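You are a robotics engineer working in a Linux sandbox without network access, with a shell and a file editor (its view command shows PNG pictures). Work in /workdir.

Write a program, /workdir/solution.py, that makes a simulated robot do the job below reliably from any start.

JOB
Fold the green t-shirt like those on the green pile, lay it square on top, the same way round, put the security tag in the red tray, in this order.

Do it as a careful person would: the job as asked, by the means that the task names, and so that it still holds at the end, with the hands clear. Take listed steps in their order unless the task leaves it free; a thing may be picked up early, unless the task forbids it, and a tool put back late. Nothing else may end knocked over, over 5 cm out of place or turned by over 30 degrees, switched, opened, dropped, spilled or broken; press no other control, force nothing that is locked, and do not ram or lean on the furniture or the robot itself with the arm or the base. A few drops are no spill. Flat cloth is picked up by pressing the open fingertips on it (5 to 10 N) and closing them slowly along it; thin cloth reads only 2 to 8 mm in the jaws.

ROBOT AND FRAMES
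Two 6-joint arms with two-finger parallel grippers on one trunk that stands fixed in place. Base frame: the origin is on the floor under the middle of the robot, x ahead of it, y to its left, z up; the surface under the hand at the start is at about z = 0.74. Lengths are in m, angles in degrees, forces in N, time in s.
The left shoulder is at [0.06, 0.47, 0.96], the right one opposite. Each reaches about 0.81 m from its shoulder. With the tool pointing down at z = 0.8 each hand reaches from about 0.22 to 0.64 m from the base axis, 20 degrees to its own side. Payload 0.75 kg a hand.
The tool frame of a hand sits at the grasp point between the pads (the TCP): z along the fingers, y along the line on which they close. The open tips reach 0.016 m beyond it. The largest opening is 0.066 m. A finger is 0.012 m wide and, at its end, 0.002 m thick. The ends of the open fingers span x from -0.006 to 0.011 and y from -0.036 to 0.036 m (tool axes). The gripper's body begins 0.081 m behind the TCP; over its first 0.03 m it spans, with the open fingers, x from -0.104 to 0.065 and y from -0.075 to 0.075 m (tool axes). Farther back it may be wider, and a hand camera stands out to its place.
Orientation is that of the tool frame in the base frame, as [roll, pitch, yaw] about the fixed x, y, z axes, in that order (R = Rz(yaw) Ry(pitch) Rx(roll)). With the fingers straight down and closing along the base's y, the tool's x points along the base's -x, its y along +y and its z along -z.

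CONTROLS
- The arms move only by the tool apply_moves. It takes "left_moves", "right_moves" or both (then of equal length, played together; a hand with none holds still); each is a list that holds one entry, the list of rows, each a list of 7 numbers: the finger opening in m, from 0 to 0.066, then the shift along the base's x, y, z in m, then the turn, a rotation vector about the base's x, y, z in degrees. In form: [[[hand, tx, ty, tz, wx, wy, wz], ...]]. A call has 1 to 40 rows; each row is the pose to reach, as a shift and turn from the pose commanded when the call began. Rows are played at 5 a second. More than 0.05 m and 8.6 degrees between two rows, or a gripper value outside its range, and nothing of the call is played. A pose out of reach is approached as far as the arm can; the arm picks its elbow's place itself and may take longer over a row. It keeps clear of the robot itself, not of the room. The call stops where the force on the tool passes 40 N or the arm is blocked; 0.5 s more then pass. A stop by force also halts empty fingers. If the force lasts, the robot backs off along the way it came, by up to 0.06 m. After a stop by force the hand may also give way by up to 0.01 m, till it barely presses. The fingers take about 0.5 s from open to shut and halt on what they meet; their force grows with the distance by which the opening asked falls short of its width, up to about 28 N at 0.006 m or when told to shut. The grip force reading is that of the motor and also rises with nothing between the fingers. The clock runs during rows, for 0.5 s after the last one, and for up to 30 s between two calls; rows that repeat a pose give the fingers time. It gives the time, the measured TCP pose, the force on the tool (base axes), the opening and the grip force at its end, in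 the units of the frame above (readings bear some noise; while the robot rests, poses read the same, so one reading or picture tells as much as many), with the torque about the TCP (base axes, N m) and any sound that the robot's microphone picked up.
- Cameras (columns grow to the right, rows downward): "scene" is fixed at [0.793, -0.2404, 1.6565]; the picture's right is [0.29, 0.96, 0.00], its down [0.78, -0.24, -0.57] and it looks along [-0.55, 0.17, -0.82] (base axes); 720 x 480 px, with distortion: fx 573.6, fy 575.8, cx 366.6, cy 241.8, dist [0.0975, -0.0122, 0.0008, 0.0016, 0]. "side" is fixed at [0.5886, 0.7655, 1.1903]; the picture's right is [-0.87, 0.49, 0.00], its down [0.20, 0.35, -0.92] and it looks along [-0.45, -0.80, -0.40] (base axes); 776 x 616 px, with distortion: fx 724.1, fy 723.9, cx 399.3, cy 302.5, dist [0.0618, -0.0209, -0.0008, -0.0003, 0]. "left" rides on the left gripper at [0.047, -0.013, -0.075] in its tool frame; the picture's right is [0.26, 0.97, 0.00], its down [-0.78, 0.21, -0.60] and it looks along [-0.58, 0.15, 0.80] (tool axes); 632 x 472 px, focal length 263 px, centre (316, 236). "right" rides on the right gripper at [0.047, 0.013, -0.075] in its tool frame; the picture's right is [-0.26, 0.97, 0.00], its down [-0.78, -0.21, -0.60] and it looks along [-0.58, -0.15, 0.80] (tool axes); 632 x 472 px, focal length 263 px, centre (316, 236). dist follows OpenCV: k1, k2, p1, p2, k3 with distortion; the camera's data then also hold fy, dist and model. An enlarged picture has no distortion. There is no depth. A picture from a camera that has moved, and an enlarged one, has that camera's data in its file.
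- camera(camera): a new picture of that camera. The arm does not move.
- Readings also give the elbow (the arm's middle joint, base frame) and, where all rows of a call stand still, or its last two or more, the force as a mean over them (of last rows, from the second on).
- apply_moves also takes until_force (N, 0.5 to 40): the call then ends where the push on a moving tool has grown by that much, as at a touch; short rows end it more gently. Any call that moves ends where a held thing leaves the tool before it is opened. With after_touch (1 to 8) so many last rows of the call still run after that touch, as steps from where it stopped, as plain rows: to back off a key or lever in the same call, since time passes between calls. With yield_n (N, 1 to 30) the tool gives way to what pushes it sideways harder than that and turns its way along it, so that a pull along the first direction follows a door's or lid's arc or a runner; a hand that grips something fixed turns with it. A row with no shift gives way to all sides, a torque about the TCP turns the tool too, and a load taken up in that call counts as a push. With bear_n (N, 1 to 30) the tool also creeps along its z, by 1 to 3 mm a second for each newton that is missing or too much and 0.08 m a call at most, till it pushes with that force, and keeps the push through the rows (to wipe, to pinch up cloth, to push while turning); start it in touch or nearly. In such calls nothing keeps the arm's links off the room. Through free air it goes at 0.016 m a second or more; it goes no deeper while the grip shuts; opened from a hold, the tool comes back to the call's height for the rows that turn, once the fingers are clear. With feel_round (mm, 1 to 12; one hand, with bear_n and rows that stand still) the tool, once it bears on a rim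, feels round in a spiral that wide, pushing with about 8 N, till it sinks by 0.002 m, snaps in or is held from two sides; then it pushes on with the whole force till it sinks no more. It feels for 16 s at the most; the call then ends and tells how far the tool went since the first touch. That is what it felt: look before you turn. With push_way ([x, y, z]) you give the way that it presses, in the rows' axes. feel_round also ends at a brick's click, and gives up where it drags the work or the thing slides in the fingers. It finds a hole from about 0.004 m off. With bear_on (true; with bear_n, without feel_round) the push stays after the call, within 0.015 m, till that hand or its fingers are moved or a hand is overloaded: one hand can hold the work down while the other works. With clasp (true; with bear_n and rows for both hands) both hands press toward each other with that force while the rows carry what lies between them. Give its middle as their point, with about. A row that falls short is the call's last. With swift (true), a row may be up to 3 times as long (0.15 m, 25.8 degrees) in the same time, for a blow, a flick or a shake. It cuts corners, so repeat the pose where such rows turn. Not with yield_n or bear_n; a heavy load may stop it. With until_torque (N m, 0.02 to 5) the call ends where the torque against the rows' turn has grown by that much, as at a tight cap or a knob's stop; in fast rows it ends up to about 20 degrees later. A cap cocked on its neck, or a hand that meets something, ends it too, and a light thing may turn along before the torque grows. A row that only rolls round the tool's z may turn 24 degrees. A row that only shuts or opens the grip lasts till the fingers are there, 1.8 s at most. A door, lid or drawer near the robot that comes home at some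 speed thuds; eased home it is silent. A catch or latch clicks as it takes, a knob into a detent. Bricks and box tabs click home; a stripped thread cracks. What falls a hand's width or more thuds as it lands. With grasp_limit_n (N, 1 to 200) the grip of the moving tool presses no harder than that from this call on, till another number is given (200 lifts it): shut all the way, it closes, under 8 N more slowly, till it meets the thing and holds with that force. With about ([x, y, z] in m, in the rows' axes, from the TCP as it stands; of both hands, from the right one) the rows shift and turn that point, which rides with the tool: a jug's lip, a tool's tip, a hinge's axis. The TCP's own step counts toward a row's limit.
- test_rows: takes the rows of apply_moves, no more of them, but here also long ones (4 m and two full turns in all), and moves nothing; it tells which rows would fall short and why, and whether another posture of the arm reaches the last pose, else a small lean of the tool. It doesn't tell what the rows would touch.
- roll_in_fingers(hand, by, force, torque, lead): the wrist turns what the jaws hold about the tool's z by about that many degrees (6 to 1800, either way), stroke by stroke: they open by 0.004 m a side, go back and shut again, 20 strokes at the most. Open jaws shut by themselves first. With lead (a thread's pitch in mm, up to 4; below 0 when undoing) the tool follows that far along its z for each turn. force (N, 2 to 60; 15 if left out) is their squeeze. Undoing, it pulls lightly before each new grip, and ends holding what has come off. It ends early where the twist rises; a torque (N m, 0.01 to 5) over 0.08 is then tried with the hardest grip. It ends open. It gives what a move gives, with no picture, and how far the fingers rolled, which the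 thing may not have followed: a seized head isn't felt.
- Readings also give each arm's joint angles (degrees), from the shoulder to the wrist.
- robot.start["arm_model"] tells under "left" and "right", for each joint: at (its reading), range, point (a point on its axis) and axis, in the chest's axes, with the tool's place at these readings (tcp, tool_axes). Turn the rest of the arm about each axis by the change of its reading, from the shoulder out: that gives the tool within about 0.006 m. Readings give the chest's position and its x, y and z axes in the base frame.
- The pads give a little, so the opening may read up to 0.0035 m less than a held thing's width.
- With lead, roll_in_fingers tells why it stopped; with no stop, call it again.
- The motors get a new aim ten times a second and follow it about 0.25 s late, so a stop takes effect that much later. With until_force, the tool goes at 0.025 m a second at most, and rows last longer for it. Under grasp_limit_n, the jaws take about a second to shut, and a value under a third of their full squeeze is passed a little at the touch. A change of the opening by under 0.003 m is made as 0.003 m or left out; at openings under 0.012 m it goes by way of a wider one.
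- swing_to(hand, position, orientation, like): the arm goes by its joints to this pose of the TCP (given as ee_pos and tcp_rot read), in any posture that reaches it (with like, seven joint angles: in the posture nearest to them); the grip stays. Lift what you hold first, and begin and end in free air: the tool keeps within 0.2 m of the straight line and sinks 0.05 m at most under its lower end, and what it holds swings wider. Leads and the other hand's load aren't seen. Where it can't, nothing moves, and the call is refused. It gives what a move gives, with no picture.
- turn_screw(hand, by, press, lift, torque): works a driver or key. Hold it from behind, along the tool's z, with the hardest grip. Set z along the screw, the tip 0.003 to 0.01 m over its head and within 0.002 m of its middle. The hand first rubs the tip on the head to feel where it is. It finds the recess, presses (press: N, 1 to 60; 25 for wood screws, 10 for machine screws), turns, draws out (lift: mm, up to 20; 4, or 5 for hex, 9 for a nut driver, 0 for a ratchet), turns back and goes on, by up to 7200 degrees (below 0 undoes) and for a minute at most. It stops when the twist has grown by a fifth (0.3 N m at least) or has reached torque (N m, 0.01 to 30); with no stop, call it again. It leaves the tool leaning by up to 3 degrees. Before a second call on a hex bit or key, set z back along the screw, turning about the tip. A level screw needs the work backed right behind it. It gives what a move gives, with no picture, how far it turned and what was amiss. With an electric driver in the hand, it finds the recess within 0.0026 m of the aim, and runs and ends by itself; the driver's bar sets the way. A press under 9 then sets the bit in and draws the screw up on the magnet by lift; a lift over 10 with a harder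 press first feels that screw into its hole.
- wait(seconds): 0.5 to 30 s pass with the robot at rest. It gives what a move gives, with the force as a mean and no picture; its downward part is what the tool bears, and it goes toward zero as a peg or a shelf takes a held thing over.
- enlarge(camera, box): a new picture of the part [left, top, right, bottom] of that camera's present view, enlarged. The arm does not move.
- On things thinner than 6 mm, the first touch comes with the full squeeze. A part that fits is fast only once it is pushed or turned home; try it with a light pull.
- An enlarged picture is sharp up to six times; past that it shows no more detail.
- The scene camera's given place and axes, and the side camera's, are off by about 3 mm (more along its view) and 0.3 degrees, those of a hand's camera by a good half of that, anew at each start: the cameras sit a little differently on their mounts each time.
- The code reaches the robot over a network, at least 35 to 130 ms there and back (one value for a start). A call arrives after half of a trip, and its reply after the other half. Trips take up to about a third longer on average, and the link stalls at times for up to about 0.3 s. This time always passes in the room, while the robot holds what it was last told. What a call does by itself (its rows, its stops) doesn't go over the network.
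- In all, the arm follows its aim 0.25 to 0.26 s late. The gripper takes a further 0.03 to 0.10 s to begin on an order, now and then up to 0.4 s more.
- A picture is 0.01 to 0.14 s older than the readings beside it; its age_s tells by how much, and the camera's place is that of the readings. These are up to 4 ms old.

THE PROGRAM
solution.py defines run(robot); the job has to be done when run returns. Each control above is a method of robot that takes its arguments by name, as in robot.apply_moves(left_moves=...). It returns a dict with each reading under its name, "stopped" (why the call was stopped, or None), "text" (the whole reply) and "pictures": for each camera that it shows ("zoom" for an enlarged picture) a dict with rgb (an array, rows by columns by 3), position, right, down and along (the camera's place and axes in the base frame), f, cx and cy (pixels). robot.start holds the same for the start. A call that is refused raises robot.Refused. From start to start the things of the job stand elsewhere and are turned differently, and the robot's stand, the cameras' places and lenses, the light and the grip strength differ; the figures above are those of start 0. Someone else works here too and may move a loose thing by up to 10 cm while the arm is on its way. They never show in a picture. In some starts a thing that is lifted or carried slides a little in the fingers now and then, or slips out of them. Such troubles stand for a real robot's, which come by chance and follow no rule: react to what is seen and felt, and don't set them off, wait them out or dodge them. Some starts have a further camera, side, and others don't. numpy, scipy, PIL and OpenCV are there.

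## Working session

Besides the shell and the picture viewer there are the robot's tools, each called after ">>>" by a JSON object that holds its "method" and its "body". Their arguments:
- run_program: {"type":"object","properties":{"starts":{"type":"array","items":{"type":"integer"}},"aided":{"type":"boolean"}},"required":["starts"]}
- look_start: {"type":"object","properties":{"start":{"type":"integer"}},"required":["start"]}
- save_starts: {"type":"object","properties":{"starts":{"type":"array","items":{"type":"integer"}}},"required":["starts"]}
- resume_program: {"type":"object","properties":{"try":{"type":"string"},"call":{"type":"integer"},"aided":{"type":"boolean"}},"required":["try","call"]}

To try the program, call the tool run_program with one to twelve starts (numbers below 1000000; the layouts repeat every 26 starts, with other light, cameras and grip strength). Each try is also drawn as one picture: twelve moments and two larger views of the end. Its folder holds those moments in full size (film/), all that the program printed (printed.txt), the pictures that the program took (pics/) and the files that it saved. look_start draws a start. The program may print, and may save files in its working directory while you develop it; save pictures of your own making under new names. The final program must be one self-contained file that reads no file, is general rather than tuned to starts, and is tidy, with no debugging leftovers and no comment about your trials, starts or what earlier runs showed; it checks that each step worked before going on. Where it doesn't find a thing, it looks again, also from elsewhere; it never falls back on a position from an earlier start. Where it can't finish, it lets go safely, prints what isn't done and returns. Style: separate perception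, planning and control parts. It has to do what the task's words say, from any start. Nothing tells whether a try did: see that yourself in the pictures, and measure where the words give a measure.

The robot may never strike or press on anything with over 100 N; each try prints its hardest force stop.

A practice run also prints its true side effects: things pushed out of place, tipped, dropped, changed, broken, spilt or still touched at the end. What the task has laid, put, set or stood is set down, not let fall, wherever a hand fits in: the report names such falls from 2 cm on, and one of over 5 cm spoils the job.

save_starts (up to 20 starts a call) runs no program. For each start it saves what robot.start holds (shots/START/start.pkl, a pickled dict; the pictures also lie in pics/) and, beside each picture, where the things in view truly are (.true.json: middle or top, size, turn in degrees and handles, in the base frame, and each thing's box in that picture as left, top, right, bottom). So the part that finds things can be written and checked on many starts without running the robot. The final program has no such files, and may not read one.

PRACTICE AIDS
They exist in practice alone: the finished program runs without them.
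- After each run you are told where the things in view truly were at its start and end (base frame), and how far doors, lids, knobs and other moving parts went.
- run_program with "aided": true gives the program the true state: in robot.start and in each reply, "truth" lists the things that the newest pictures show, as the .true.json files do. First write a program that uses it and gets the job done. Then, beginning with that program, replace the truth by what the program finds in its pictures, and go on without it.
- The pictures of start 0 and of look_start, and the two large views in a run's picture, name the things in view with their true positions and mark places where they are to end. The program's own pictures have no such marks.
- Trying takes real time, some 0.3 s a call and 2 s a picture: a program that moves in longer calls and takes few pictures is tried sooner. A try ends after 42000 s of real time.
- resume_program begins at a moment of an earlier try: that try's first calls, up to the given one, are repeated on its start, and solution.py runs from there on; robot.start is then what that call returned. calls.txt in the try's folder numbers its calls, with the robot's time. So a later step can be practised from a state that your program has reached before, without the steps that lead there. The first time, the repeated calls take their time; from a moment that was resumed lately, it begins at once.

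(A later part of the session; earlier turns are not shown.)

```bash
cd /workdir && cat src/c_plan.py src/d_control.py
```

```text
# ======================================================================
# Planning: postures
# ======================================================================

Pinch = namedtuple("Pinch", "hand spot yaw lean cost")
Hold = namedtuple("Hold", "tip yaw lean lean_to", defaults=(None, 0.0, None))
GRIPPER_BODY = np.array([[x, y, -0.081] for x in (-0.104, 0.065) for y in (-0.075, 0.075)]
                        + [[0.07, y, -0.06] for y in (-0.035, 0.035)])


def looking(hand, position, target, yaw):
    """The tool pose at a position that has a target in the clear part of its camera's picture."""
    sight = np.asarray(target) - position
    lean = np.degrees(np.arctan2(np.hypot(sight[0], sight[1]), -sight[2]))
    return Pose(np.asarray(position, float), tool(yaw, lean, bearing(sight)) @ rot_y(3.0))


def survey_poses(hand):
    """Varied postures from which a hand's camera sees the table."""
    side = SIDE[hand]
    places = (((0.34, 0.16, 1.17), (0.42, 0.05), 0), ((0.30, 0.34, 1.12), (0.48, 0.15), -35),
              ((0.34, 0.52, 1.15), (0.38, 0.35), 10), ((0.52, 0.46, 1.12), (0.60, 0.42), 0),
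              ((0.50, 0.26, 1.06), (0.47, 0.28), -45), ((0.40, 0.30, 1.05), (0.38, 0.12), 25),
              ((0.45, 0.17, 1.15), (0.62, 0.08), 0))
    return [looking(hand, np.array([p[0], side * p[1], p[2]]), at((t[0], side * t[1]), TABLE_Z), side * yaw)
            for p, t, yaw in places]


def tip_pose(tip, R):
    return Pose(np.asarray(tip, float) - TIP * R[:, 2], R)


def pinch_at(hand, spot, closing=None, slack=90.0, z=TABLE_Z, beside=None):
    """The Pinch with both fingertips on a spot that closes within slack of a heading; None if out of reach.

    With beside, the gripper leaves room for the other one at that spot.
    """
    outward = heading(hand, spot)
    if distance(spot, SHOULDER[hand][:2]) > 0.76:
        return None
    closing = outward + 90.0 if closing is None else closing
    options = []
    for yaw in outward + wrap(closing - 90.0 + np.arange(0.0, 360.0, 10.0) - outward):
        off = abs((yaw - closing) % 180.0 - 90.0)
        if off <= slack and abs(yaw - outward) < 125.0:
            options += [(abs(lean - 5.0) / 30.0 + off / max(slack, 20.0) + abs(yaw - outward) / 300.0, yaw, lean)
                        for lean in np.arange(-30.0, 45.1, 5.0)]
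    for cost, yaw, lean in sorted(options):
        poses = [tip_pose(at(spot, height), tool(yaw, lean)) for height in (z - 0.003, z + 0.04)]
        if (beside is None or elbow_room(poses[0], spot, beside) > 0.028) and min(leeway(hand, p) for p in poses) > 1.0:
            return Pinch(hand, at(spot, z), yaw, lean, cost)
    return None


def elbow_room(pose, spot, beside):
    """How far the gripper's body stays on its own side of the middle between two spots."""
    body = (GRIPPER_BODY @ pose.R.T + pose.p)[:, :2]
    return float(((body - (spot + beside) / 2) @ unit(spot - beside)).min())


def pinch_pair(spots, closing, slack, z=TABLE_Z):
    """Pinches of both hands at their spots; None if one is out of reach."""
    pinches = [pinch_at(hand, spots[hand], closing, slack, z, spots[OTHER[hand]]) for hand in HANDS]
    return None if None in pinches else pinches


def leaning_apart(hand, tip, axis, ahead=0.0):
    """The Hold at a point that closes along an axis, its fingers pointing toward the other hand and ahead."""
    for inward in (35.0, 28.0, 21.0, 14.0):
        lean = np.array([ahead, -SIDE[hand] * inward])
        hold = Hold(tip, axis - 90.0 * SIDE[hand], float(np.linalg.norm(lean)), axis + bearing(lean))
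        if leeway(hand, carrying(hand, *hold)) > 1.0:
            break
    return hold


def pressing(start, end, z, turn=0.0):
    """The nearer hand and its poses, fingertips level, that go from one point to another as they turn."""
    _, hand, outward = min(max((distance(point, SHOULDER[hand][:2]), hand, heading(hand, point)) for point in (start, end))
                                for hand in HANDS)
    poses = []
    for part in np.linspace(0.0, 1.0, 5):
        options = [tip_pose(at(start + (end - start) * part, z), tool(outward + (part - 0.5) * turn, lean))
                   for lean in np.arange(0.0, 45.1, 5.0)]
        options = [pose for pose in options if min(leeway(hand, pose), leeway(hand, Pose(pose.p + 0.03 * UP, pose.R))) > 2.0]
        if not options:
            raise Trouble("a thing to be slid is out of reach")
        poses.append(options[0])
    return hand, poses


def reaches(hand, tip):
    return leeway(hand, carrying(hand, tip, heading(hand, tip))) > 1.0


def carrying(hand, tip, yaw, lean=0.0, lean_to=None):
    return within_reach(hand, tip, tool(yaw, lean, lean_to))


def raised(hand, pose, by, aside=(0.0, 0.0)):
    return within_reach(hand, pose.p + TIP * pose.R[:, 2] + at(aside, by), pose.R)


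def within_reach(hand, tip, wish):
    """The pose with the fingertips at a point, leaning outward from the one wished as far as the reach asks."""
    outward = heading(hand, tip)
    best, most = None, -np.inf
    for tilt in sorted(np.arange(-40.0, 111.0, 5.0), key=abs):
        pose = tip_pose(tip, turn_matrix(at(-across(direction(outward)), 0.0) * tilt) @ wish)
        room = min(leeway(hand, pose), 1000.0 * (clearance(pose) - TABLE_Z))
        if room > 3.0:
            return pose
        shortfall = room - 1000.0 * max(0.0, distance(pose.p - WRIST * pose.R[:, 2], SHOULDER[hand]) - 0.6)
        if shortfall > most:
            best, most = pose, shortfall
    return best


def clearance(pose):
    """The height of the lowest point of the gripper's body and camera."""
    return float((GRIPPER_BODY @ pose.R[2]).min() + pose.p[2])


def arc(start, end, rise, count=6):
    """Points on a flattened half circle from one point to another."""
    return [start + (end - start) * (1 - np.cos(angle)) / 2 + UP * rise * np.sin(angle)
            for angle in np.linspace(0.0, np.pi, count + 1)[1:]]


# ======================================================================
# Planning: the use of the table
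# ======================================================================

SHIRT_OUTLINE = both_halves(HALF_SHIRT)
TABLE_LENGTH = 1.29


def hull(*polygons):
    return cv2.convexHull(np.vstack(polygons).astype(np.float32))[:, 0].astype(float)


def gap(polygon, other):
    """The least distance from a polygon to the outline of another; negative where they overlap."""
    contour = np.asarray(polygon, np.float32) * 1000.0
    return min(-cv2.pointPolygonTest(contour, tuple(1000.0 * point), True)
               for point in along_path(np.vstack([other, other[:1]]))) / 1000.0


def shoulders_on(pile):
    """Where the hands hold the folded shirt when it lies on a pile."""
    return {hand: at(placed([0.09, 0.07 * SIDE[hand]], pile), PILE_TOP + 0.02) for hand in HANDS}


class Table:
    """Where the shirt is worked on, and where the other things stand meanwhile."""

    def __init__(self, near_edge, left_edge):
        self.near, self.left, self.right = near_edge, left_edge, left_edge - TABLE_LENGTH
        self.y = min(max(0.0, self.right + 0.55), left_edge - 0.43)
        self.spread = np.array([max(near_edge - 0.05, 0.255) + SHIRT_LENGTH, self.y, 0.0])
        self.turning = np.array([max(0.4, near_edge + 0.15), self.y + 0.12, 0.0])
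        self.swept = hull(placed(SHIRT_OUTLINE, self.spread), rectangle(0.02, 0.38, (0.27, self.y, 0.0)))

    def tray_berth(self, tray):
        """Where the tray is out of the shirt's way; None if it is so already."""
        if tray[1] > self.y and gap(hull(self.swept, self.turning[:2] + 0.15 * RIM), rectangle(*TRAY_SIZE[:2], tray)) > 0.04:
            return None
        return np.array([max(self.near + 0.1, 0.33), min(self.left - 0.07, self.y + 0.38), 0.0])

    def pile_berth(self, pile):
        """Where the pile is out of the shirt's way: as near its place as may be."""
        for y in np.arange(pile[1], min(pile[1], self.right + 0.125) - 0.005, -0.01):
            berth = np.array([pile[0], y, pile[2]])
            if gap(self.swept, rectangle(*PILE_SIZE, berth)) > 0.025:
                break
        return berth

    def pile_dock(self, pile, package=None):
        """The nearest place for the pile at which both hands can lay the folded shirt on it."""
        package = rectangle(*PILE_SIZE, self.turning) if package is None else package
        places = [np.array([x, y, pile[2] + turn]) for x in np.arange(max(self.near + 0.15, 0.4), 0.58, 0.02)
                  for y in np.arange(-0.24, -0.03, 0.02) for turn in (0.0, np.clip(5.0 - pile[2], -20.0, 20.0))]

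        def shortfall(place):
            reach = max(distance(tip[:2], SHOULDER[hand][:2]) for hand, tip in shoulders_on(place).items())
            return max(reach - 0.71, 0.0) + 3.0 * max(0.04 - gap(package, rectangle(*PILE_SIZE, place)), 0.0)

        return min(places, key=lambda place: 20.0 * shortfall(place) + distance(place[:2], pile[:2])
                   + abs(place[2] - pile[2]) / 60.0)

    def tag_berth(self, tag, piles):
        """The nearest spot where the tag is clear of the shirt and of the pile's way; None if it is so already."""
        taken = (self.swept, hull(*[rectangle(*PILE_SIZE, pile) for pile in piles]))

        def room(spot):
            return min(gap(polygon, spot + TAG_RADIUS * RIM) for polygon in taken)

        if room(tag[:2]) > 0.025:
            return None
        spots = [np.array([x, y]) for x in np.arange(max(self.near + 0.04, 0.29), 0.6, 0.02)
                 for y in np.arange(max(self.right + 0.05, -0.75), -0.25, 0.02)]
        return min(spots, key=lambda spot: 20.0 * max(0.045 - room(spot), 0.0) + distance(spot, tag[:2]))


# ======================================================================
# Planning: how the shirt is folded
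# ======================================================================

SLEEVE, HEM, ANYWHERE = (-0.22, 0.0, -0.12, 0.35), (-0.6, -0.3, -0.39, 0.8), (-0.6, 0.0, -0.2, 0.0)


def farthest_for_both(y, span, z):
    """The largest x at which both hands reach their ends of a span."""
    return next((x for x in np.arange(0.74, 0.4, -0.01)
                 if all(reaches(hand, np.array([x, y + SIDE[hand] * span / 2, z])) for hand in HANDS)), 0.4)


def hem_pinches(cloth, hem):
    """Pinches at both corners of the spread shirt's hem."""
    corners = {hand: cloth.corner(np.r_[placed([0.0, SIDE[hand] * HEM_WIDTH / 2], hem), hem[2]],
                                  np.array([-1.0, SIDE[hand]])) for hand in HANDS}
    return pinch_pair({hand: placed([0.01, -0.02 * SIDE[hand]], (*corners[hand], hem[2])) for hand in HANDS}, hem[2], 30.0)


def end_spots(cloth, frame, u, way, inset):
    """Spots in a frame, just inside both corners of the end of a strip that lies one way from u."""
    spots = {}
    for hand in HANDS:
        v = cloth.edge(frame, (u, 0.0), (0.0, SIDE[hand]))[1] - 0.022 * SIDE[hand]
        spots[hand] = cloth.edge(frame, (u - 0.04 * way, v), (way, 0.0)) - [inset * way, 0.0]
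    return spots


def side_fold(cloth, frame, side, part, near_edge):
    """(Pinch, goal) that folds in what stands out on a part of one side of the strip; None if nothing does."""
    low, high, best, weight = part
    local = seen_from(cloth.outline, frame)
    out = np.where((low < local[:, 0]) & (local[:, 0] < high) & (cloth.outline[:, 0] > near_edge + 0.018),
                   side * local[:, 1] - FOLD, -1.0)
    if out.max() < 0.014:
        return None
    merit = out - weight * np.abs(local[:, 0] - best)
    options = []
    for index in [i for i in np.argsort(-merit) if out[i] > 0.4 * out.max()][:240:4]:
        spot = cloth.outline[index] + 0.011 * cloth.inward(cloth.outline[index])
        u, v = seen_from(spot, frame)
        depth = 2 * FOLD - side * v
        for back in (0.0, 0.015, 0.03):
            goal = placed([u - back, side * (min(depth, HEM_GOAL) if u < -0.25 else depth)], frame)
            for hand in HANDS:
                pinch = reaches(hand, at(goal, TABLE_Z + 0.03)) and pinch_at(hand, spot, frame[2] + 90.0, 60.0)
                if pinch:
                    strain = max(0.0, distance(goal, SHOULDER[hand][:2]) - 0.62)
                    options.append((0.008 * pinch.cost + 0.15 * strain + 0.4 * back - merit[index], pinch, goal))
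        if len(options) > 12:
            break
    if not options:
        raise Trouble("a side of the shirt is out of reach")
    return min(options, key=lambda option: option[0])[1:]


HEM_GOAL = 0.03


# ======================================================================
# Control: the arms and the cameras
# ======================================================================

Step = namedtuple("Step", "p R grip speed", defaults=(None, None, None, 0.24))
ROW_TIME = 0.2


class Arms:
    """Moves the hands to true poses and keeps track of what they were last told."""

    def __init__(self, robot, calibration):
        self.robot, self.calibration = robot, calibration
        self.state = robot.start
        self.aim = {hand: self.read(hand) for hand in HANDS}
        self.grip = {hand: OPEN for hand in HANDS}

    def read(self, hand):
        turn = Rotation.from_euler("xyz", self.state[hand + "_tcp_rot"], degrees=True)
        return Pose(np.array(self.state[hand + "_ee_pos"]), turn.as_matrix())

    def pose(self, hand):
        return self.calibration.arms[hand].true(self.read(hand))

    def goal(self, hand):
        return self.calibration.arms[hand].true(self.aim[hand])

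    def tip(self, hand):
        pose = self.pose(hand)
        return pose.p + TIP * pose.R[:, 2]

    def width(self, hand):
        return self.state[hand + "_width"]

    def rows(self, steps):
        """Read-frame poses and openings, row by row, for lists of steps that the hands take together."""
        poses = {hand: self.goal(hand) for hand in steps}
        rows = {hand: [] for hand in steps}
        for together in zip(*steps.values()):
            count, legs = 1, {}
            for hand, step in zip(steps, together):
                start = poses[hand]
                end = Pose(start.p if step.p is None else np.asarray(step.p, float),
                           start.R if step.R is None else step.R)
                turn = turn_vector(end.R @ start.R.T)
                count = max(count, distance(end.p, start.p) / (step.speed * ROW_TIME), np.linalg.norm(turn) / 7.8)
                legs[hand], poses[hand] = (start, end.p - start.p, turn), end
                if step.grip is not None:
                    self.grip[hand] = step.grip
            count = int(np.ceil(count - 1e-6))
            for hand, (start, shift, turn) in legs.items():
                for part in np.arange(1, count + 1) / count:
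                    pose = Pose(start.p + shift * part, turn_matrix(turn * part) @ start.R)
                    rows[hand].append((self.calibration.arms[hand].read(pose), self.grip[hand]))
        return self.spaced(rows)

    def spaced(self, rows):
        """The same rows, with more between those that lie too far apart."""
        result = {hand: [] for hand in rows}
        last = {hand: self.aim[hand] for hand in rows}
        for together in zip(*rows.values()):
            legs = {hand: (pose.p - last[hand].p, turn_vector(pose.R @ last[hand].R.T), grip)
                    for hand, (pose, grip) in zip(rows, together)}
            count = max(int(max(np.linalg.norm(shift) / 0.0498, np.linalg.norm(turn) / 8.5)) + 1
                        for shift, turn, _ in legs.values())
            for hand, (shift, turn, grip) in legs.items():
                result[hand] += [(Pose(last[hand].p + shift * part, turn_matrix(turn * part) @ last[hand].R), grip)
                                 for part in np.arange(1, count + 1) / count]
                last[hand] = result[hand][-1][0]
        return result

    def move(self, steps, **options):
        """Plays {hand: [Step, ...]}; returns why it stopped, or None."""
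        rows = self.rows(steps)
        for first in range(0, len(next(iter(rows.values()))), 40):
            moves = {hand + "_moves": [[[float(grip), *map(float, pose.p - self.aim[hand].p),
                                         *map(float, turn_vector(pose.R @ self.aim[hand].R.T))]
                                        for pose, grip in rows[hand][first:first + 40]]] for hand in rows}
            self.state = self.robot.apply_moves(**moves, **options)
            lost = self.state["stopped"] or "bear_n" in options
            for hand in rows:
                self.aim[hand] = rows[hand][first:first + 40][-1][0]
                self.take_up(hand, 1.0 if lost else 0.4)
            if self.state["stopped"]:
                break
        return self.state["stopped"]

    def take_up(self, hand, share):
        """Moves the pose that a hand is believed to be told toward the one that it reads."""
        aim, read = self.aim[hand], self.read(hand)
        self.aim[hand] = Pose(aim.p + share * (read.p - aim.p),
                              turn_matrix(share * turn_vector(read.R @ aim.R.T)) @ aim.R)

    def go(self, hand, *steps, **options):
        return self.move({hand: list(steps)}, **options)


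class Eyes:
    """Takes pictures and gives them their true camera poses."""

    def __init__(self, robot, arms, calibration):
        self.robot, self.arms, self.calibration = robot, arms, calibration
        self.fixed = [name for name in ("scene", "side") if name in robot.start["pictures"]]
        self.fingers = {}

    def view(self, name):
        picture = self.robot.camera(camera=name)["pictures"][name]
        view = View(name, picture, self.arms.read(name) if name in HANDS else None)
        view.pose = self.calibration.camera(view)
        if name in self.fingers:
            view.hide(self.fingers[name])
        return view

    def learn_fingers(self, views):
        """The open fingers are what stays dark in all pictures of a hand's camera."""
        for hand in HANDS:
            own = [view for view in views if view.name == hand]
            dark = np.max([view.image.max(2) for view in own], axis=0) < 0.45
            self.fingers[hand] = grown(opened(dark, 2), 4)
            for view in own:
                view.hide(self.fingers[hand])


def to(pose, grip=None, speed=0.24):
    return Step(pose.p, pose.R, grip, speed)


class Hands:
    """What the hands do with things: look at them, pinch, carry and let go."""

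    SAFE_Z = TABLE_Z + 0.14

    def __init__(self, arms, eyes):
        self.arms, self.eyes = arms, eyes
        self.yaw = {hand: 0.0 for hand in HANDS}
        self.holding = set()

    def must(self, steps, **options):
        stopped = self.arms.move(steps, **options)
        if stopped:
            raise Trouble(stopped)

    def travel(self, poses, grip=OPEN):
        """Takes empty hands to poses, rising clear of the table's things first."""
        steps = {}
        for hand, pose in poses.items():
            now = self.arms.goal(hand)
            tip = now.p + TIP * now.R[:, 2]
            low = tip[2] < self.SAFE_Z - 0.01
            steps[hand] = [to(raised(hand, now, self.SAFE_Z - tip[2]) if low else now),
                           to(pose, grip[hand] if isinstance(grip, dict) else grip)]
        self.must(steps)

    def resting(self, hand):
        return carrying(hand, np.array([0.33, 0.4 * SIDE[hand], 1.06]), 0.0)

    def views(self, holds):
        """Pictures from hands that stand as some Holds say."""
        self.travel({hand: carrying(hand, np.asarray(hold.tip, float), *hold[1:]) for hand, hold in holds.items()})
        return [self.eyes.view(hand) for hand in holds]

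    def hover(self, pinches, opening):
        """Brings hands over their spots while an idle hand gets out of the way; returns what they see."""
        poses = {hand: self.resting(hand) for hand in HANDS if hand not in self.holding}
        for pinch in pinches:
            poses[pinch.hand] = carrying(pinch.hand, pinch.spot + 0.1 * UP, pinch.yaw, pinch.lean)
            self.yaw[pinch.hand] = pinch.yaw
        self.travel(poses, {hand: opening if hand in [p.hand for p in pinches] else OPEN for hand in poses})
        return [self.eyes.view(pinch.hand) for pinch in pinches]

    def pinch(self, pinches, opening):
        """Presses the open fingertips on cloth and closes them slowly along it; lets go again unless all hold."""
        self.must({p.hand: [to(tip_pose(p.spot + height * UP, tool(p.yaw, p.lean)), None, speed)
                            for height, speed in ((0.035, 0.2), (0.003, 0.1))] for p in pinches})
        self.must({p.hand: [Step(grip=part * opening) for part in (1, 1, 0.75, 0.5, 0.25, 0, 0)] for p in pinches},
                  bear_n=6, push_way=[0, 0, -1])
        hands = {p.hand for p in pinches}
        self.holding |= hands
        if min(self.arms.width(hand) for hand in hands) > 0.001:
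            return True
        self.release(opening=opening, hands=hands)
        return False

    def check_hold(self):
        for hand in self.holding:
            if self.arms.width(hand) < 0.001:
                raise Trouble(f"the {hand} hand holds no cloth")

    def carry(self, paths, speed=0.24, **options):
        """Moves holding hands through lists of Holds, or of points for their fingertips."""
        steps = {hand: [] for hand in paths}
        for hand, path in paths.items():
            for hold in path:
                hold = hold if isinstance(hold, Hold) else Hold(hold)
                self.yaw[hand] = self.yaw[hand] if hold.yaw is None else hold.yaw
                steps[hand].append(to(carrying(hand, np.asarray(hold.tip, float), self.yaw[hand], *hold[2:]), None, speed))
        self.must(steps, **options)
        self.check_hold()

    def release(self, away=(0.0, 0.0), opening=0.026, hands=None):
        """Opens holding hands and draws them off the cloth."""
        hands = hands or self.holding
        self.holding = self.holding - hands
        self.must({hand: [Step(grip=opening), Step(), Step(self.arms.goal(hand).p + at(away, 0.012), speed=0.1),
                          to(raised(hand, self.arms.goal(hand), 0.1, away))] for hand in hands})

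    def let_go(self):
        """After trouble: lays down over the table what a hand may still hold, and lifts both hands clear."""
        for hand in [hand for hand in self.holding if self.arms.width(hand) > 0.001]:
            tip = self.arms.tip(hand)
            if tip[2] > TABLE_Z + 0.05:
                spot = np.array([0.45, 0.08 * SIDE[hand]])
                self.arms.go(OTHER[hand], to(self.resting(OTHER[hand])))
                self.arms.go(hand, *[to(carrying(hand, at(spot, z), self.yaw[hand])) for z in (tip[2], TABLE_Z + 0.04)])
        self.holding = set()
        self.arms.move({hand: [Step(grip=0.056), Step(), to(raised(hand, self.arms.goal(hand), 0.05))] for hand in HANDS},
                       grasp_limit_n=200)

    def slide(self, start, end, z, turn=0.0):
        """Presses the open fingertips on a soft thing of height z and slides and turns it on the table."""
        hand, poses = pressing(np.asarray(start[:2]), np.asarray(end[:2]), z, turn)
        self.travel({hand: raised(hand, poses[0], 0.1), OTHER[hand]: self.resting(OTHER[hand])})
        self.must({hand: [to(raised(hand, poses[0], 0.03)), to(poses[0], None, 0.08)]})
        self.must({hand: [Step()] * 3 + [to(pose, None, 0.1) for pose in poses[1:]] + [Step()]},
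                  bear_n=4, push_way=[0, 0, -1])
        self.must({hand: [to(raised(hand, self.arms.goal(hand), height), None, 0.15) for height in (0.03, 0.1)]})

    def grasp(self, hand, tip, yaw, least):
        """Lowers the open hand about a rigid thing, closes it gently and checks that it holds it."""
        self.must({hand: [to(carrying(hand, tip + 0.04 * UP, yaw)), to(carrying(hand, tip, yaw), None, 0.08), Step()]})
        self.must({hand: [Step(grip=0.0), Step()]}, grasp_limit_n=14)
        self.yaw[hand] = yaw
        self.holding = {hand}
        if self.arms.width(hand) < least:
            raise Trouble(f"the {hand} hand closed on nothing")

    def set_down(self, hand, tip, opening):
        """Lowers a rigid thing until it stands, opens the hand and lifts it off."""
        self.must({hand: [to(carrying(hand, tip + 0.004 * UP, self.yaw[hand]), None, 0.08)]})
        self.must({hand: [Step()] * 3}, bear_n=1, push_way=[0, 0, -1])
        self.holding = set()
        self.must({hand: [Step(grip=opening), Step(), to(raised(hand, self.arms.goal(hand), 0.06), None, 0.15)]},
                  grasp_limit_n=200)
```

```bash
cd /workdir && cat src/e_job.py
```

```text
# ======================================================================
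# The job
# ======================================================================

class Job:
    def __init__(self, robot):
        self.calibration = Calibration()
        self.arms = Arms(robot, self.calibration)
        self.eyes = Eyes(robot, self.arms, self.calibration)
        self.hands = Hands(self.arms, self.eyes)

    # ---------------------------------------------------------------- looking

    def survey(self):
        views = []
        for index, poses in enumerate(zip(*(survey_poses(hand) for hand in HANDS))):
            self.hands.travel(dict(zip(HANDS, poses)))
            views += [self.eyes.view(name) for name in list(HANDS) + (self.eyes.fixed if index == 3 else [])]
        self.eyes.learn_fingers(views)
        self.calibration.fit(views, 0.09)
        self.table = Table(*table_edges(views))
        views = [view for view in views if view.name in HANDS]
        self.pile = find_pile(views)
        self.tray, self.tag = self.calibration.things["tray"], self.calibration.things["tag"]
        self.cloth = self.cloth_in(views)

    def views_of(self, x, y):
        """Pictures of a place from above, by the hands that reach there."""
        hands = [hand for hand in HANDS if y * SIDE[hand] > -0.2]
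        views = []
        if len(hands) == 2:
            for lean in (0.0, 27.0):
                views += self.hands.views({hand: Hold((x, y + 0.19 * SIDE[hand], 1.08 + lean / 900.0), -98.0 * SIDE[hand], lean)
                                           for hand in HANDS})
        else:
            for aside, yaw in ((-0.09, -60.0), (0.07, 30.0)):
                views += self.hands.views({hand: Hold((max(x - 0.06, 0.3), y - aside * SIDE[hand], 1.08), yaw * SIDE[hand])
                                           for hand in hands})
        return views

    def cloth_in(self, views):
        return find_cloth(views, [block(PILE_SIZE[0] + 0.035, PILE_SIZE[1] + 0.03, self.pile, PILE_TOP + 0.003)])

    def look(self, spot=None):
        """Looks at the shirt anew."""
        x, y = self.table.spread[:2] - [SHIRT_LENGTH / 2, 0.0] if spot is None else spot[:2]
        self.cloth = self.cloth_in(self.views_of(x, np.clip(y, -0.15, 0.15)))
        return self.cloth

    def find(self, kind, near, views=()):
        """The tray or the tag: in some pictures, else looked for around its last place, else all over the table."""
        state = find_thing(views, kind, near)
        if state is None:
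            state = find_thing(self.views_of(*near[:2]), kind, near)
        for y in (-0.45, 0.0, 0.35):
            if state is None:
                state = find_thing(self.views_of(0.45, y), kind)
        if state is None:
            raise Trouble(f"the {kind} is not to be seen")
        return state

    # ---------------------------------------------------------------- the tray, the tag and the pile

    def move_tray(self, goal):
        """Lifts the tray a little by its left wall and sets it down in another frame; returns where it stood."""
        def wall(frame):
            return at(placed([0.0, TRAY_SIZE[1] / 2 - 0.003], frame), TABLE_Z + 0.013)

        for _ in range(3):
            before = self.tray = np.r_[self.tray[:2], wrap(2 * self.tray[2]) / 2]
            self.hands.travel({"left": carrying("left", wall(before) + 0.14 * UP, before[2]), "right": self.hands.resting("right")},
                              {"left": 0.04, "right": OPEN})
            self.tray = self.find("tray", before, [self.eyes.view("left")])
            if distance(self.tray[:2], before[:2]) < 0.02:
                break
        start = np.r_[self.tray[:2], wrap(2 * self.tray[2]) / 2]
        goal = np.r_[goal[:2], start[2] + wrap(2 * (goal[2] - start[2])) / 2]
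        self.hands.grasp("left", wall(start), start[2], 0.0005)
        self.hands.must({"left": [to(carrying("left", wall(frame) + rise * UP, frame[2]), None, speed)
                                  for frame, rise, speed in ((start, 0.012, 0.1), (goal, 0.012, 0.2), (goal, 0.0, 0.1))]})
        self.hands.holding = set()
        self.hands.must({"left": [Step(grip=0.035), Step(), to(carrying("left", wall(goal) + 0.06 * UP, goal[2]))]}, grasp_limit_n=200)
        self.hands.yaw["left"] = goal[2]
        self.tray = goal
        return start

    def move_tag(self, hand, goal, floor=0.0, end_yaw=None):
        for _ in range(3):
            before = self.tag
            yaw = -90.0 * SIDE[hand] if before[0] < 0.33 else heading(hand, before)
            self.hands.travel({hand: carrying(hand, at(before, TABLE_Z + 0.12), yaw), OTHER[hand]: self.hands.resting(OTHER[hand])})
            self.tag = self.find("tag", before, [self.eyes.view(hand)])
            if distance(self.tag[:2], before[:2]) < 0.02:
                break
        self.hands.grasp(hand, at(self.tag, TABLE_Z + 0.001), yaw, 0.03)
        lifted = self.arms.tip(hand)
        end_yaw = (-90.0 * SIDE[hand] if goal[0] < 0.33 else heading(hand, goal)) if end_yaw is None else end_yaw
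        self.hands.carry({hand: [at(lifted, TABLE_Z + 0.1), Hold(at(goal, TABLE_Z + 0.1), end_yaw), at(goal, TABLE_Z + 0.04)]}, 0.2)
        self.hands.set_down(hand, at(goal, TABLE_Z + floor), 0.06)
        self.tag = np.r_[goal[:2], 0.0]

    def move_pile(self, goal, top=PILE_TOP):
        if distance(goal[:2], self.pile[:2]) > 0.012:
            self.hands.slide(self.pile, goal, top, wrap(goal[2] - self.pile[2]))
            self.pile = goal

    def look_at_pile(self):
        self.pile = find_pile(self.views_of(*self.pile[:2]))

    def make_room(self):
        """Moves the tray, the tag and the pile out of the shirt's way."""
        self.pile_home, self.tray_home = self.pile, None
        berth = self.table.tray_berth(self.tray)
        if berth is not None:
            self.tray_home = self.move_tray(berth)
        aside = self.table.pile_berth(self.pile)
        berth = self.table.tag_berth(self.tag, [self.pile, aside, self.table.pile_dock(aside)])
        if berth is not None:
            self.move_tag("right", berth)
        if distance(aside[:2], self.pile[:2]) > 0.012:
            self.move_pile(aside)
            self.look_at_pile()

    # ---------------------------------------------------------------- spreading

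    def take(self, plan, opening=0.036):
        """Pinches the shirt as a plan says; looks and plans anew if it has moved or is missed."""
        for attempt in range(3):
            pinches = plan(self.cloth)
            if not pinches or None in pinches:
                raise Trouble("the shirt is out of reach")
            views = self.hands.hover(pinches, opening)
            if attempt or all(self.cloth.still_in(view, pinch.spot) for view, pinch in zip(views, pinches)):
                if self.hands.pinch(pinches, opening):
                    return pinches
            if self.hands.holding:
                break
            self.look(self.cloth.centre)
        raise Trouble("the shirt could not be pinched")

    def fetch(self, tip):
        """Slides the heap so that a tip of it comes within the left hand's reach."""
        spot = points_of(self.cloth.field < 0.8 * self.cloth.field.min()).mean(0)
        goal = spot + [max(0.5, self.table.near + 0.22), self.table.y + 0.05] - tip
        self.hands.slide(spot, goal, TABLE_Z + 0.025)
        self.look(goal)

    def stretch(self):
        """Hangs the shirt from a tip, takes the tip farthest from that too, and lays it out between them."""
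        def by_tip(hand, tip):
            return pinch_at(hand, tip + 0.012 * self.cloth.inward(tip))

        first = by_tip("left", self.cloth.tips()[0])
        if first is None or first.lean > 30.0:
            self.fetch(self.cloth.tips()[0])
        first, = self.take(lambda cloth: [by_tip("left", cloth.tips()[0])], 0.044)
        x, y = max(0.48, self.table.near + 0.2), self.table.y
        self.hands.carry({"left": [at(first.spot, 0.9), (x, y - 0.08, 1.23), (x, y - 0.1, 1.19),
                                   (x, y + 0.06, 0.98), (x, y + 0.27, 0.8)]})
        self.cloth = self.cloth_in(self.hands.views({"right": Hold((x - 0.15, y - 0.16, 1.08), 0.0)}))
        held = self.arms.tip("left")[:2]
        second, = self.take(lambda cloth: [by_tip("right", max(cloth.outline, key=lambda p: distance(p, held) - 0.35 * p[0]))], 0.044)
        half = min(0.22, distance(second.spot[:2], held) / 2 + 0.025)
        start = max(self.table.near + 0.02, 0.27)
        path = ((x - 0.06, 0.95), (start, 1.1), (start, 1.06), (start + 0.15, 0.92), (start + 0.35, 0.765))
        self.hands.carry({hand: [(ahead, y + SIDE[hand] * half, z) for ahead, z in path] for hand in HANDS})
        self.hands.release(opening=0.04)

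    def hem(self):
        """The frame of the hem, if it lies straight and toward the robot."""
        misfit, hem = min([item for item in self.cloth.hems() if abs(wrap(item[1][2])) < 40], key=lambda item: item[0],
                          default=(1.0, None))
        return hem if misfit < 0.008 else None

    def lay_by_hem(self, hem):
        """Lifts the shirt by the corners of its hem and draws it out flat toward the robot."""
        self.take(lambda cloth: hem_pinches(cloth, hem))
        span = HEM_WIDTH - 0.034
        y, end = self.table.y, self.table.spread[0] - SHIRT_LENGTH + 0.01
        top = TABLE_Z + SHIRT_LENGTH + 0.025
        far, farther = farthest_for_both(y, span, top), farthest_for_both(y, span, top - 0.06)
        path = ((hem[0] + 0.05, 0.86, 0), (far - 0.2, top - 0.1, 0), (far - 0.1, top, 0), (far, top, 0),
                (farther, top - 0.06, 0), ((farther + end) / 2 + 0.02, 0.93, 20), (end + 0.05, 0.785, 15),
                (end, TABLE_Z + 0.015, 0))
        self.hands.carry({hand: [Hold((x, y + SIDE[hand] * span / 2, z), -90.0 * SIDE[hand], lean, 0.0)
                                 for x, z, lean in path] for hand in HANDS})
        self.hands.release((-0.008, 0.0))

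    def spread(self):
        """Works on the shirt until it lies flat, face down, with its hem toward the robot; returns its frame."""
        for _ in range(4):
            hem = self.hem()
            if hem is None:
                self.stretch()
            else:
                self.lay_by_hem(hem)
            cloth = self.look()
            if hem is not None:
                frame = cloth.fit(cloth.collar_end(self.table.spread))
                if cloth.share(placed(SHIRT_OUTLINE, frame)) > 0.84 and not cloth.printed:
                    return frame
        raise Trouble("the shirt did not spread")

    # ---------------------------------------------------------------- folding

    def fold_in(self, frame, side, part, height):
        """Folds in what stands out on a part of one side; tells whether anything did."""
        move = side_fold(self.cloth, frame, side, part, self.table.near)
        if move is None:
            return False
        pinch, goal = move
        self.take(lambda cloth: [pinch])
        start, goal = self.arms.tip(pinch.hand), at(goal, TABLE_Z + height)
        self.hands.carry({pinch.hand: arc(start, goal, max(RISE * distance(start, goal), 0.025))}, 0.16)
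        self.hands.release(WIPE * unit(goal - start)[:2])
        self.look()
        return True

    def fold_sides(self, frame):
        folded = set()
        for side, part in ORDER:
            if part is HEM and frame[0] - SHIRT_LENGTH < self.table.near:
                frame = self.push_on(frame, folded)
            if self.fold_in(frame, side, part, 0.03 if side < 0 and part is not HEM else 0.018):
                folded |= {side} if part is SLEEVE else set()
                frame = self.cloth.fit(frame, folded)
        return frame

    def push_on(self, frame, folded):
        """Slides a shirt whose hem hangs over the table's edge onto the table."""
        shift = np.array([self.table.near + 0.02 - (frame[0] - SHIRT_LENGTH), 0.0])
        spot = placed([-0.27, 0.0], frame)
        self.hands.slide(spot, spot + shift, TABLE_Z + 0.008)
        return self.look().fit(frame + np.r_[shift, 0.0], folded)

    def fold_half(self, frame):
        """Lays the hem on the shoulders; returns the frame of the package, x toward its collar."""
        frame, _ = self.cloth.strip(frame)
        hems = end_spots(self.cloth, frame, -0.38, -1, 0.01)
        shoulders = end_spots(self.cloth, frame, -0.07, 1, 0.02)
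        self.take(lambda cloth: pinch_pair({hand: placed(hems[hand], frame) for hand in HANDS}, frame[2], 30.0))
        middle, half = (shoulders["left"] + shoulders["right"]) / 2, (hems["left"][1] - hems["right"][1]) / 2
        back = np.clip(placed(middle, frame)[0] - 0.645, 0.0, 0.1)
        paths = {}
        for hand in HANDS:
            start = at(placed(hems[hand] - [back, 0.0], frame), TABLE_Z + 0.015)
            goal = at(placed(middle + [-back, SIDE[hand] * half], frame), TABLE_Z + 0.025)
            paths[hand] = [leaning_apart(hand, point, frame[2]) for point in [start] + arc(start, goal, HALF_RISE, 8)]
        self.hands.carry(paths, 0.14)
        self.hands.release(0.012 * direction(frame[2]))
        return self.look(placed([-0.12 - back, 0.0], frame)).box(frame[2])[0]

    def turn_round(self, package):
        """Slides the package nearer and turns it until its open end faces the robot; returns its frame, x toward the crease."""
        self.hands.slide(package, self.table.turning, TABLE_Z + 0.012)
        package = self.look(self.table.turning).box(package[2])[0]
        turn = wrap(0.3 * self.pile[2] - package[2]) + 180.0
        self.hands.slide(package, self.table.turning, TABLE_Z + 0.012, turn if turn < 180.0 else turn - 360.0)
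        return self.look(self.table.turning).box(0.3 * self.pile[2])

    def lay_on_pile(self, package, size):
        """Lifts the package by the corners of its open end and drapes it on the pile, collar side up."""
        spots = end_spots(self.cloth, package, -0.05, -1, 0.012)
        self.take(lambda cloth: pinch_pair({hand: placed(spots[hand], package) for hand in HANDS}, package[2], 30.0), 0.044)
        middle, half = (spots["left"] + spots["right"]) / 2, (spots["left"][1] - spots["right"][1]) / 2
        length = size[0] / 2 - middle[0]
        high = PILE_TOP + length + 0.03
        lift = [(package, middle[0] + u * length, middle[1], TABLE_Z + z * length) for u, z in ((0.04, 0.2), (0.3, 0.65), (0.7, 0.98))]
        end = PILE_SIZE[0] / 2 - 0.035
        foot = end - length - DRAPE_BACK
        over = [(package, middle[0] + 0.8 * length, middle[1], high), (self.pile, foot, 0.0, high)]
        self.carry_pair(lift + over, half, 0.16)
        self.hanging()
        drape = [(self.pile, foot + u * (end - foot), 0.0, PILE_TOP + 0.015 + z * length) for u, z in DRAPE]
        self.carry_pair(drape, half, 0.12)
        self.hands.release(0.015 * direction(self.pile[2]), 0.03)

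    def hanging(self):
        pass

    def carry_pair(self, path, half, speed):
        """Carries cloth between both hands along points (frame, u, v, z)."""
        self.hands.carry({hand: [leaning_apart(hand, at(placed([u, v + SIDE[hand] * half], frame), z), frame[2])
                                 for frame, u, v, z in path] for hand in HANDS}, speed)

    def check_stack(self):
        return self.views_of(*self.pile[:2])

    def do(self):
        self.survey()
        self.make_room()
        package = self.fold_half(self.fold_sides(self.spread()))
        package, size = self.turn_round(package)
        self.move_pile(self.table.pile_dock(self.pile, rectangle(*size, package)))
        self.look_at_pile()
        self.lay_on_pile(package, size)
        self.check_stack()
        self.move_pile(self.pile_home, PILE_TOP + 0.012)
        self.check_stack()
        if self.tray_home is not None:
            self.move_tray(self.tray_home)
        self.move_tag("right", np.array([max(0.35, self.table.near + 0.06), min(0.0, self.tray[1] - 0.15)]))
        self.tray = self.find("tray", self.tray)
        self.move_tag("left", self.tray, 0.003, wrap(2 * self.tray[2] + 180.0) / 2)
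        self.hands.travel({hand: self.hands.resting(hand) for hand in HANDS})


RISE, WIPE, HALF_RISE, DRAPE_BACK = 0.4, 0.012, 0.15, 0.0
DRAPE = ((0.03, 0.9), (0.25, 0.76), (0.55, 0.52), (0.82, 0.24), (1.0, 0.0))
ORDER = [(1, SLEEVE), (-1, SLEEVE), (1, HEM), (-1, HEM), (1, ANYWHERE), (-1, ANYWHERE)]


def run(robot):
    job = Job(robot)
    try:
        job.do()
    except Trouble as trouble:
        job.hands.let_go()
        print("Not done:", trouble)
```

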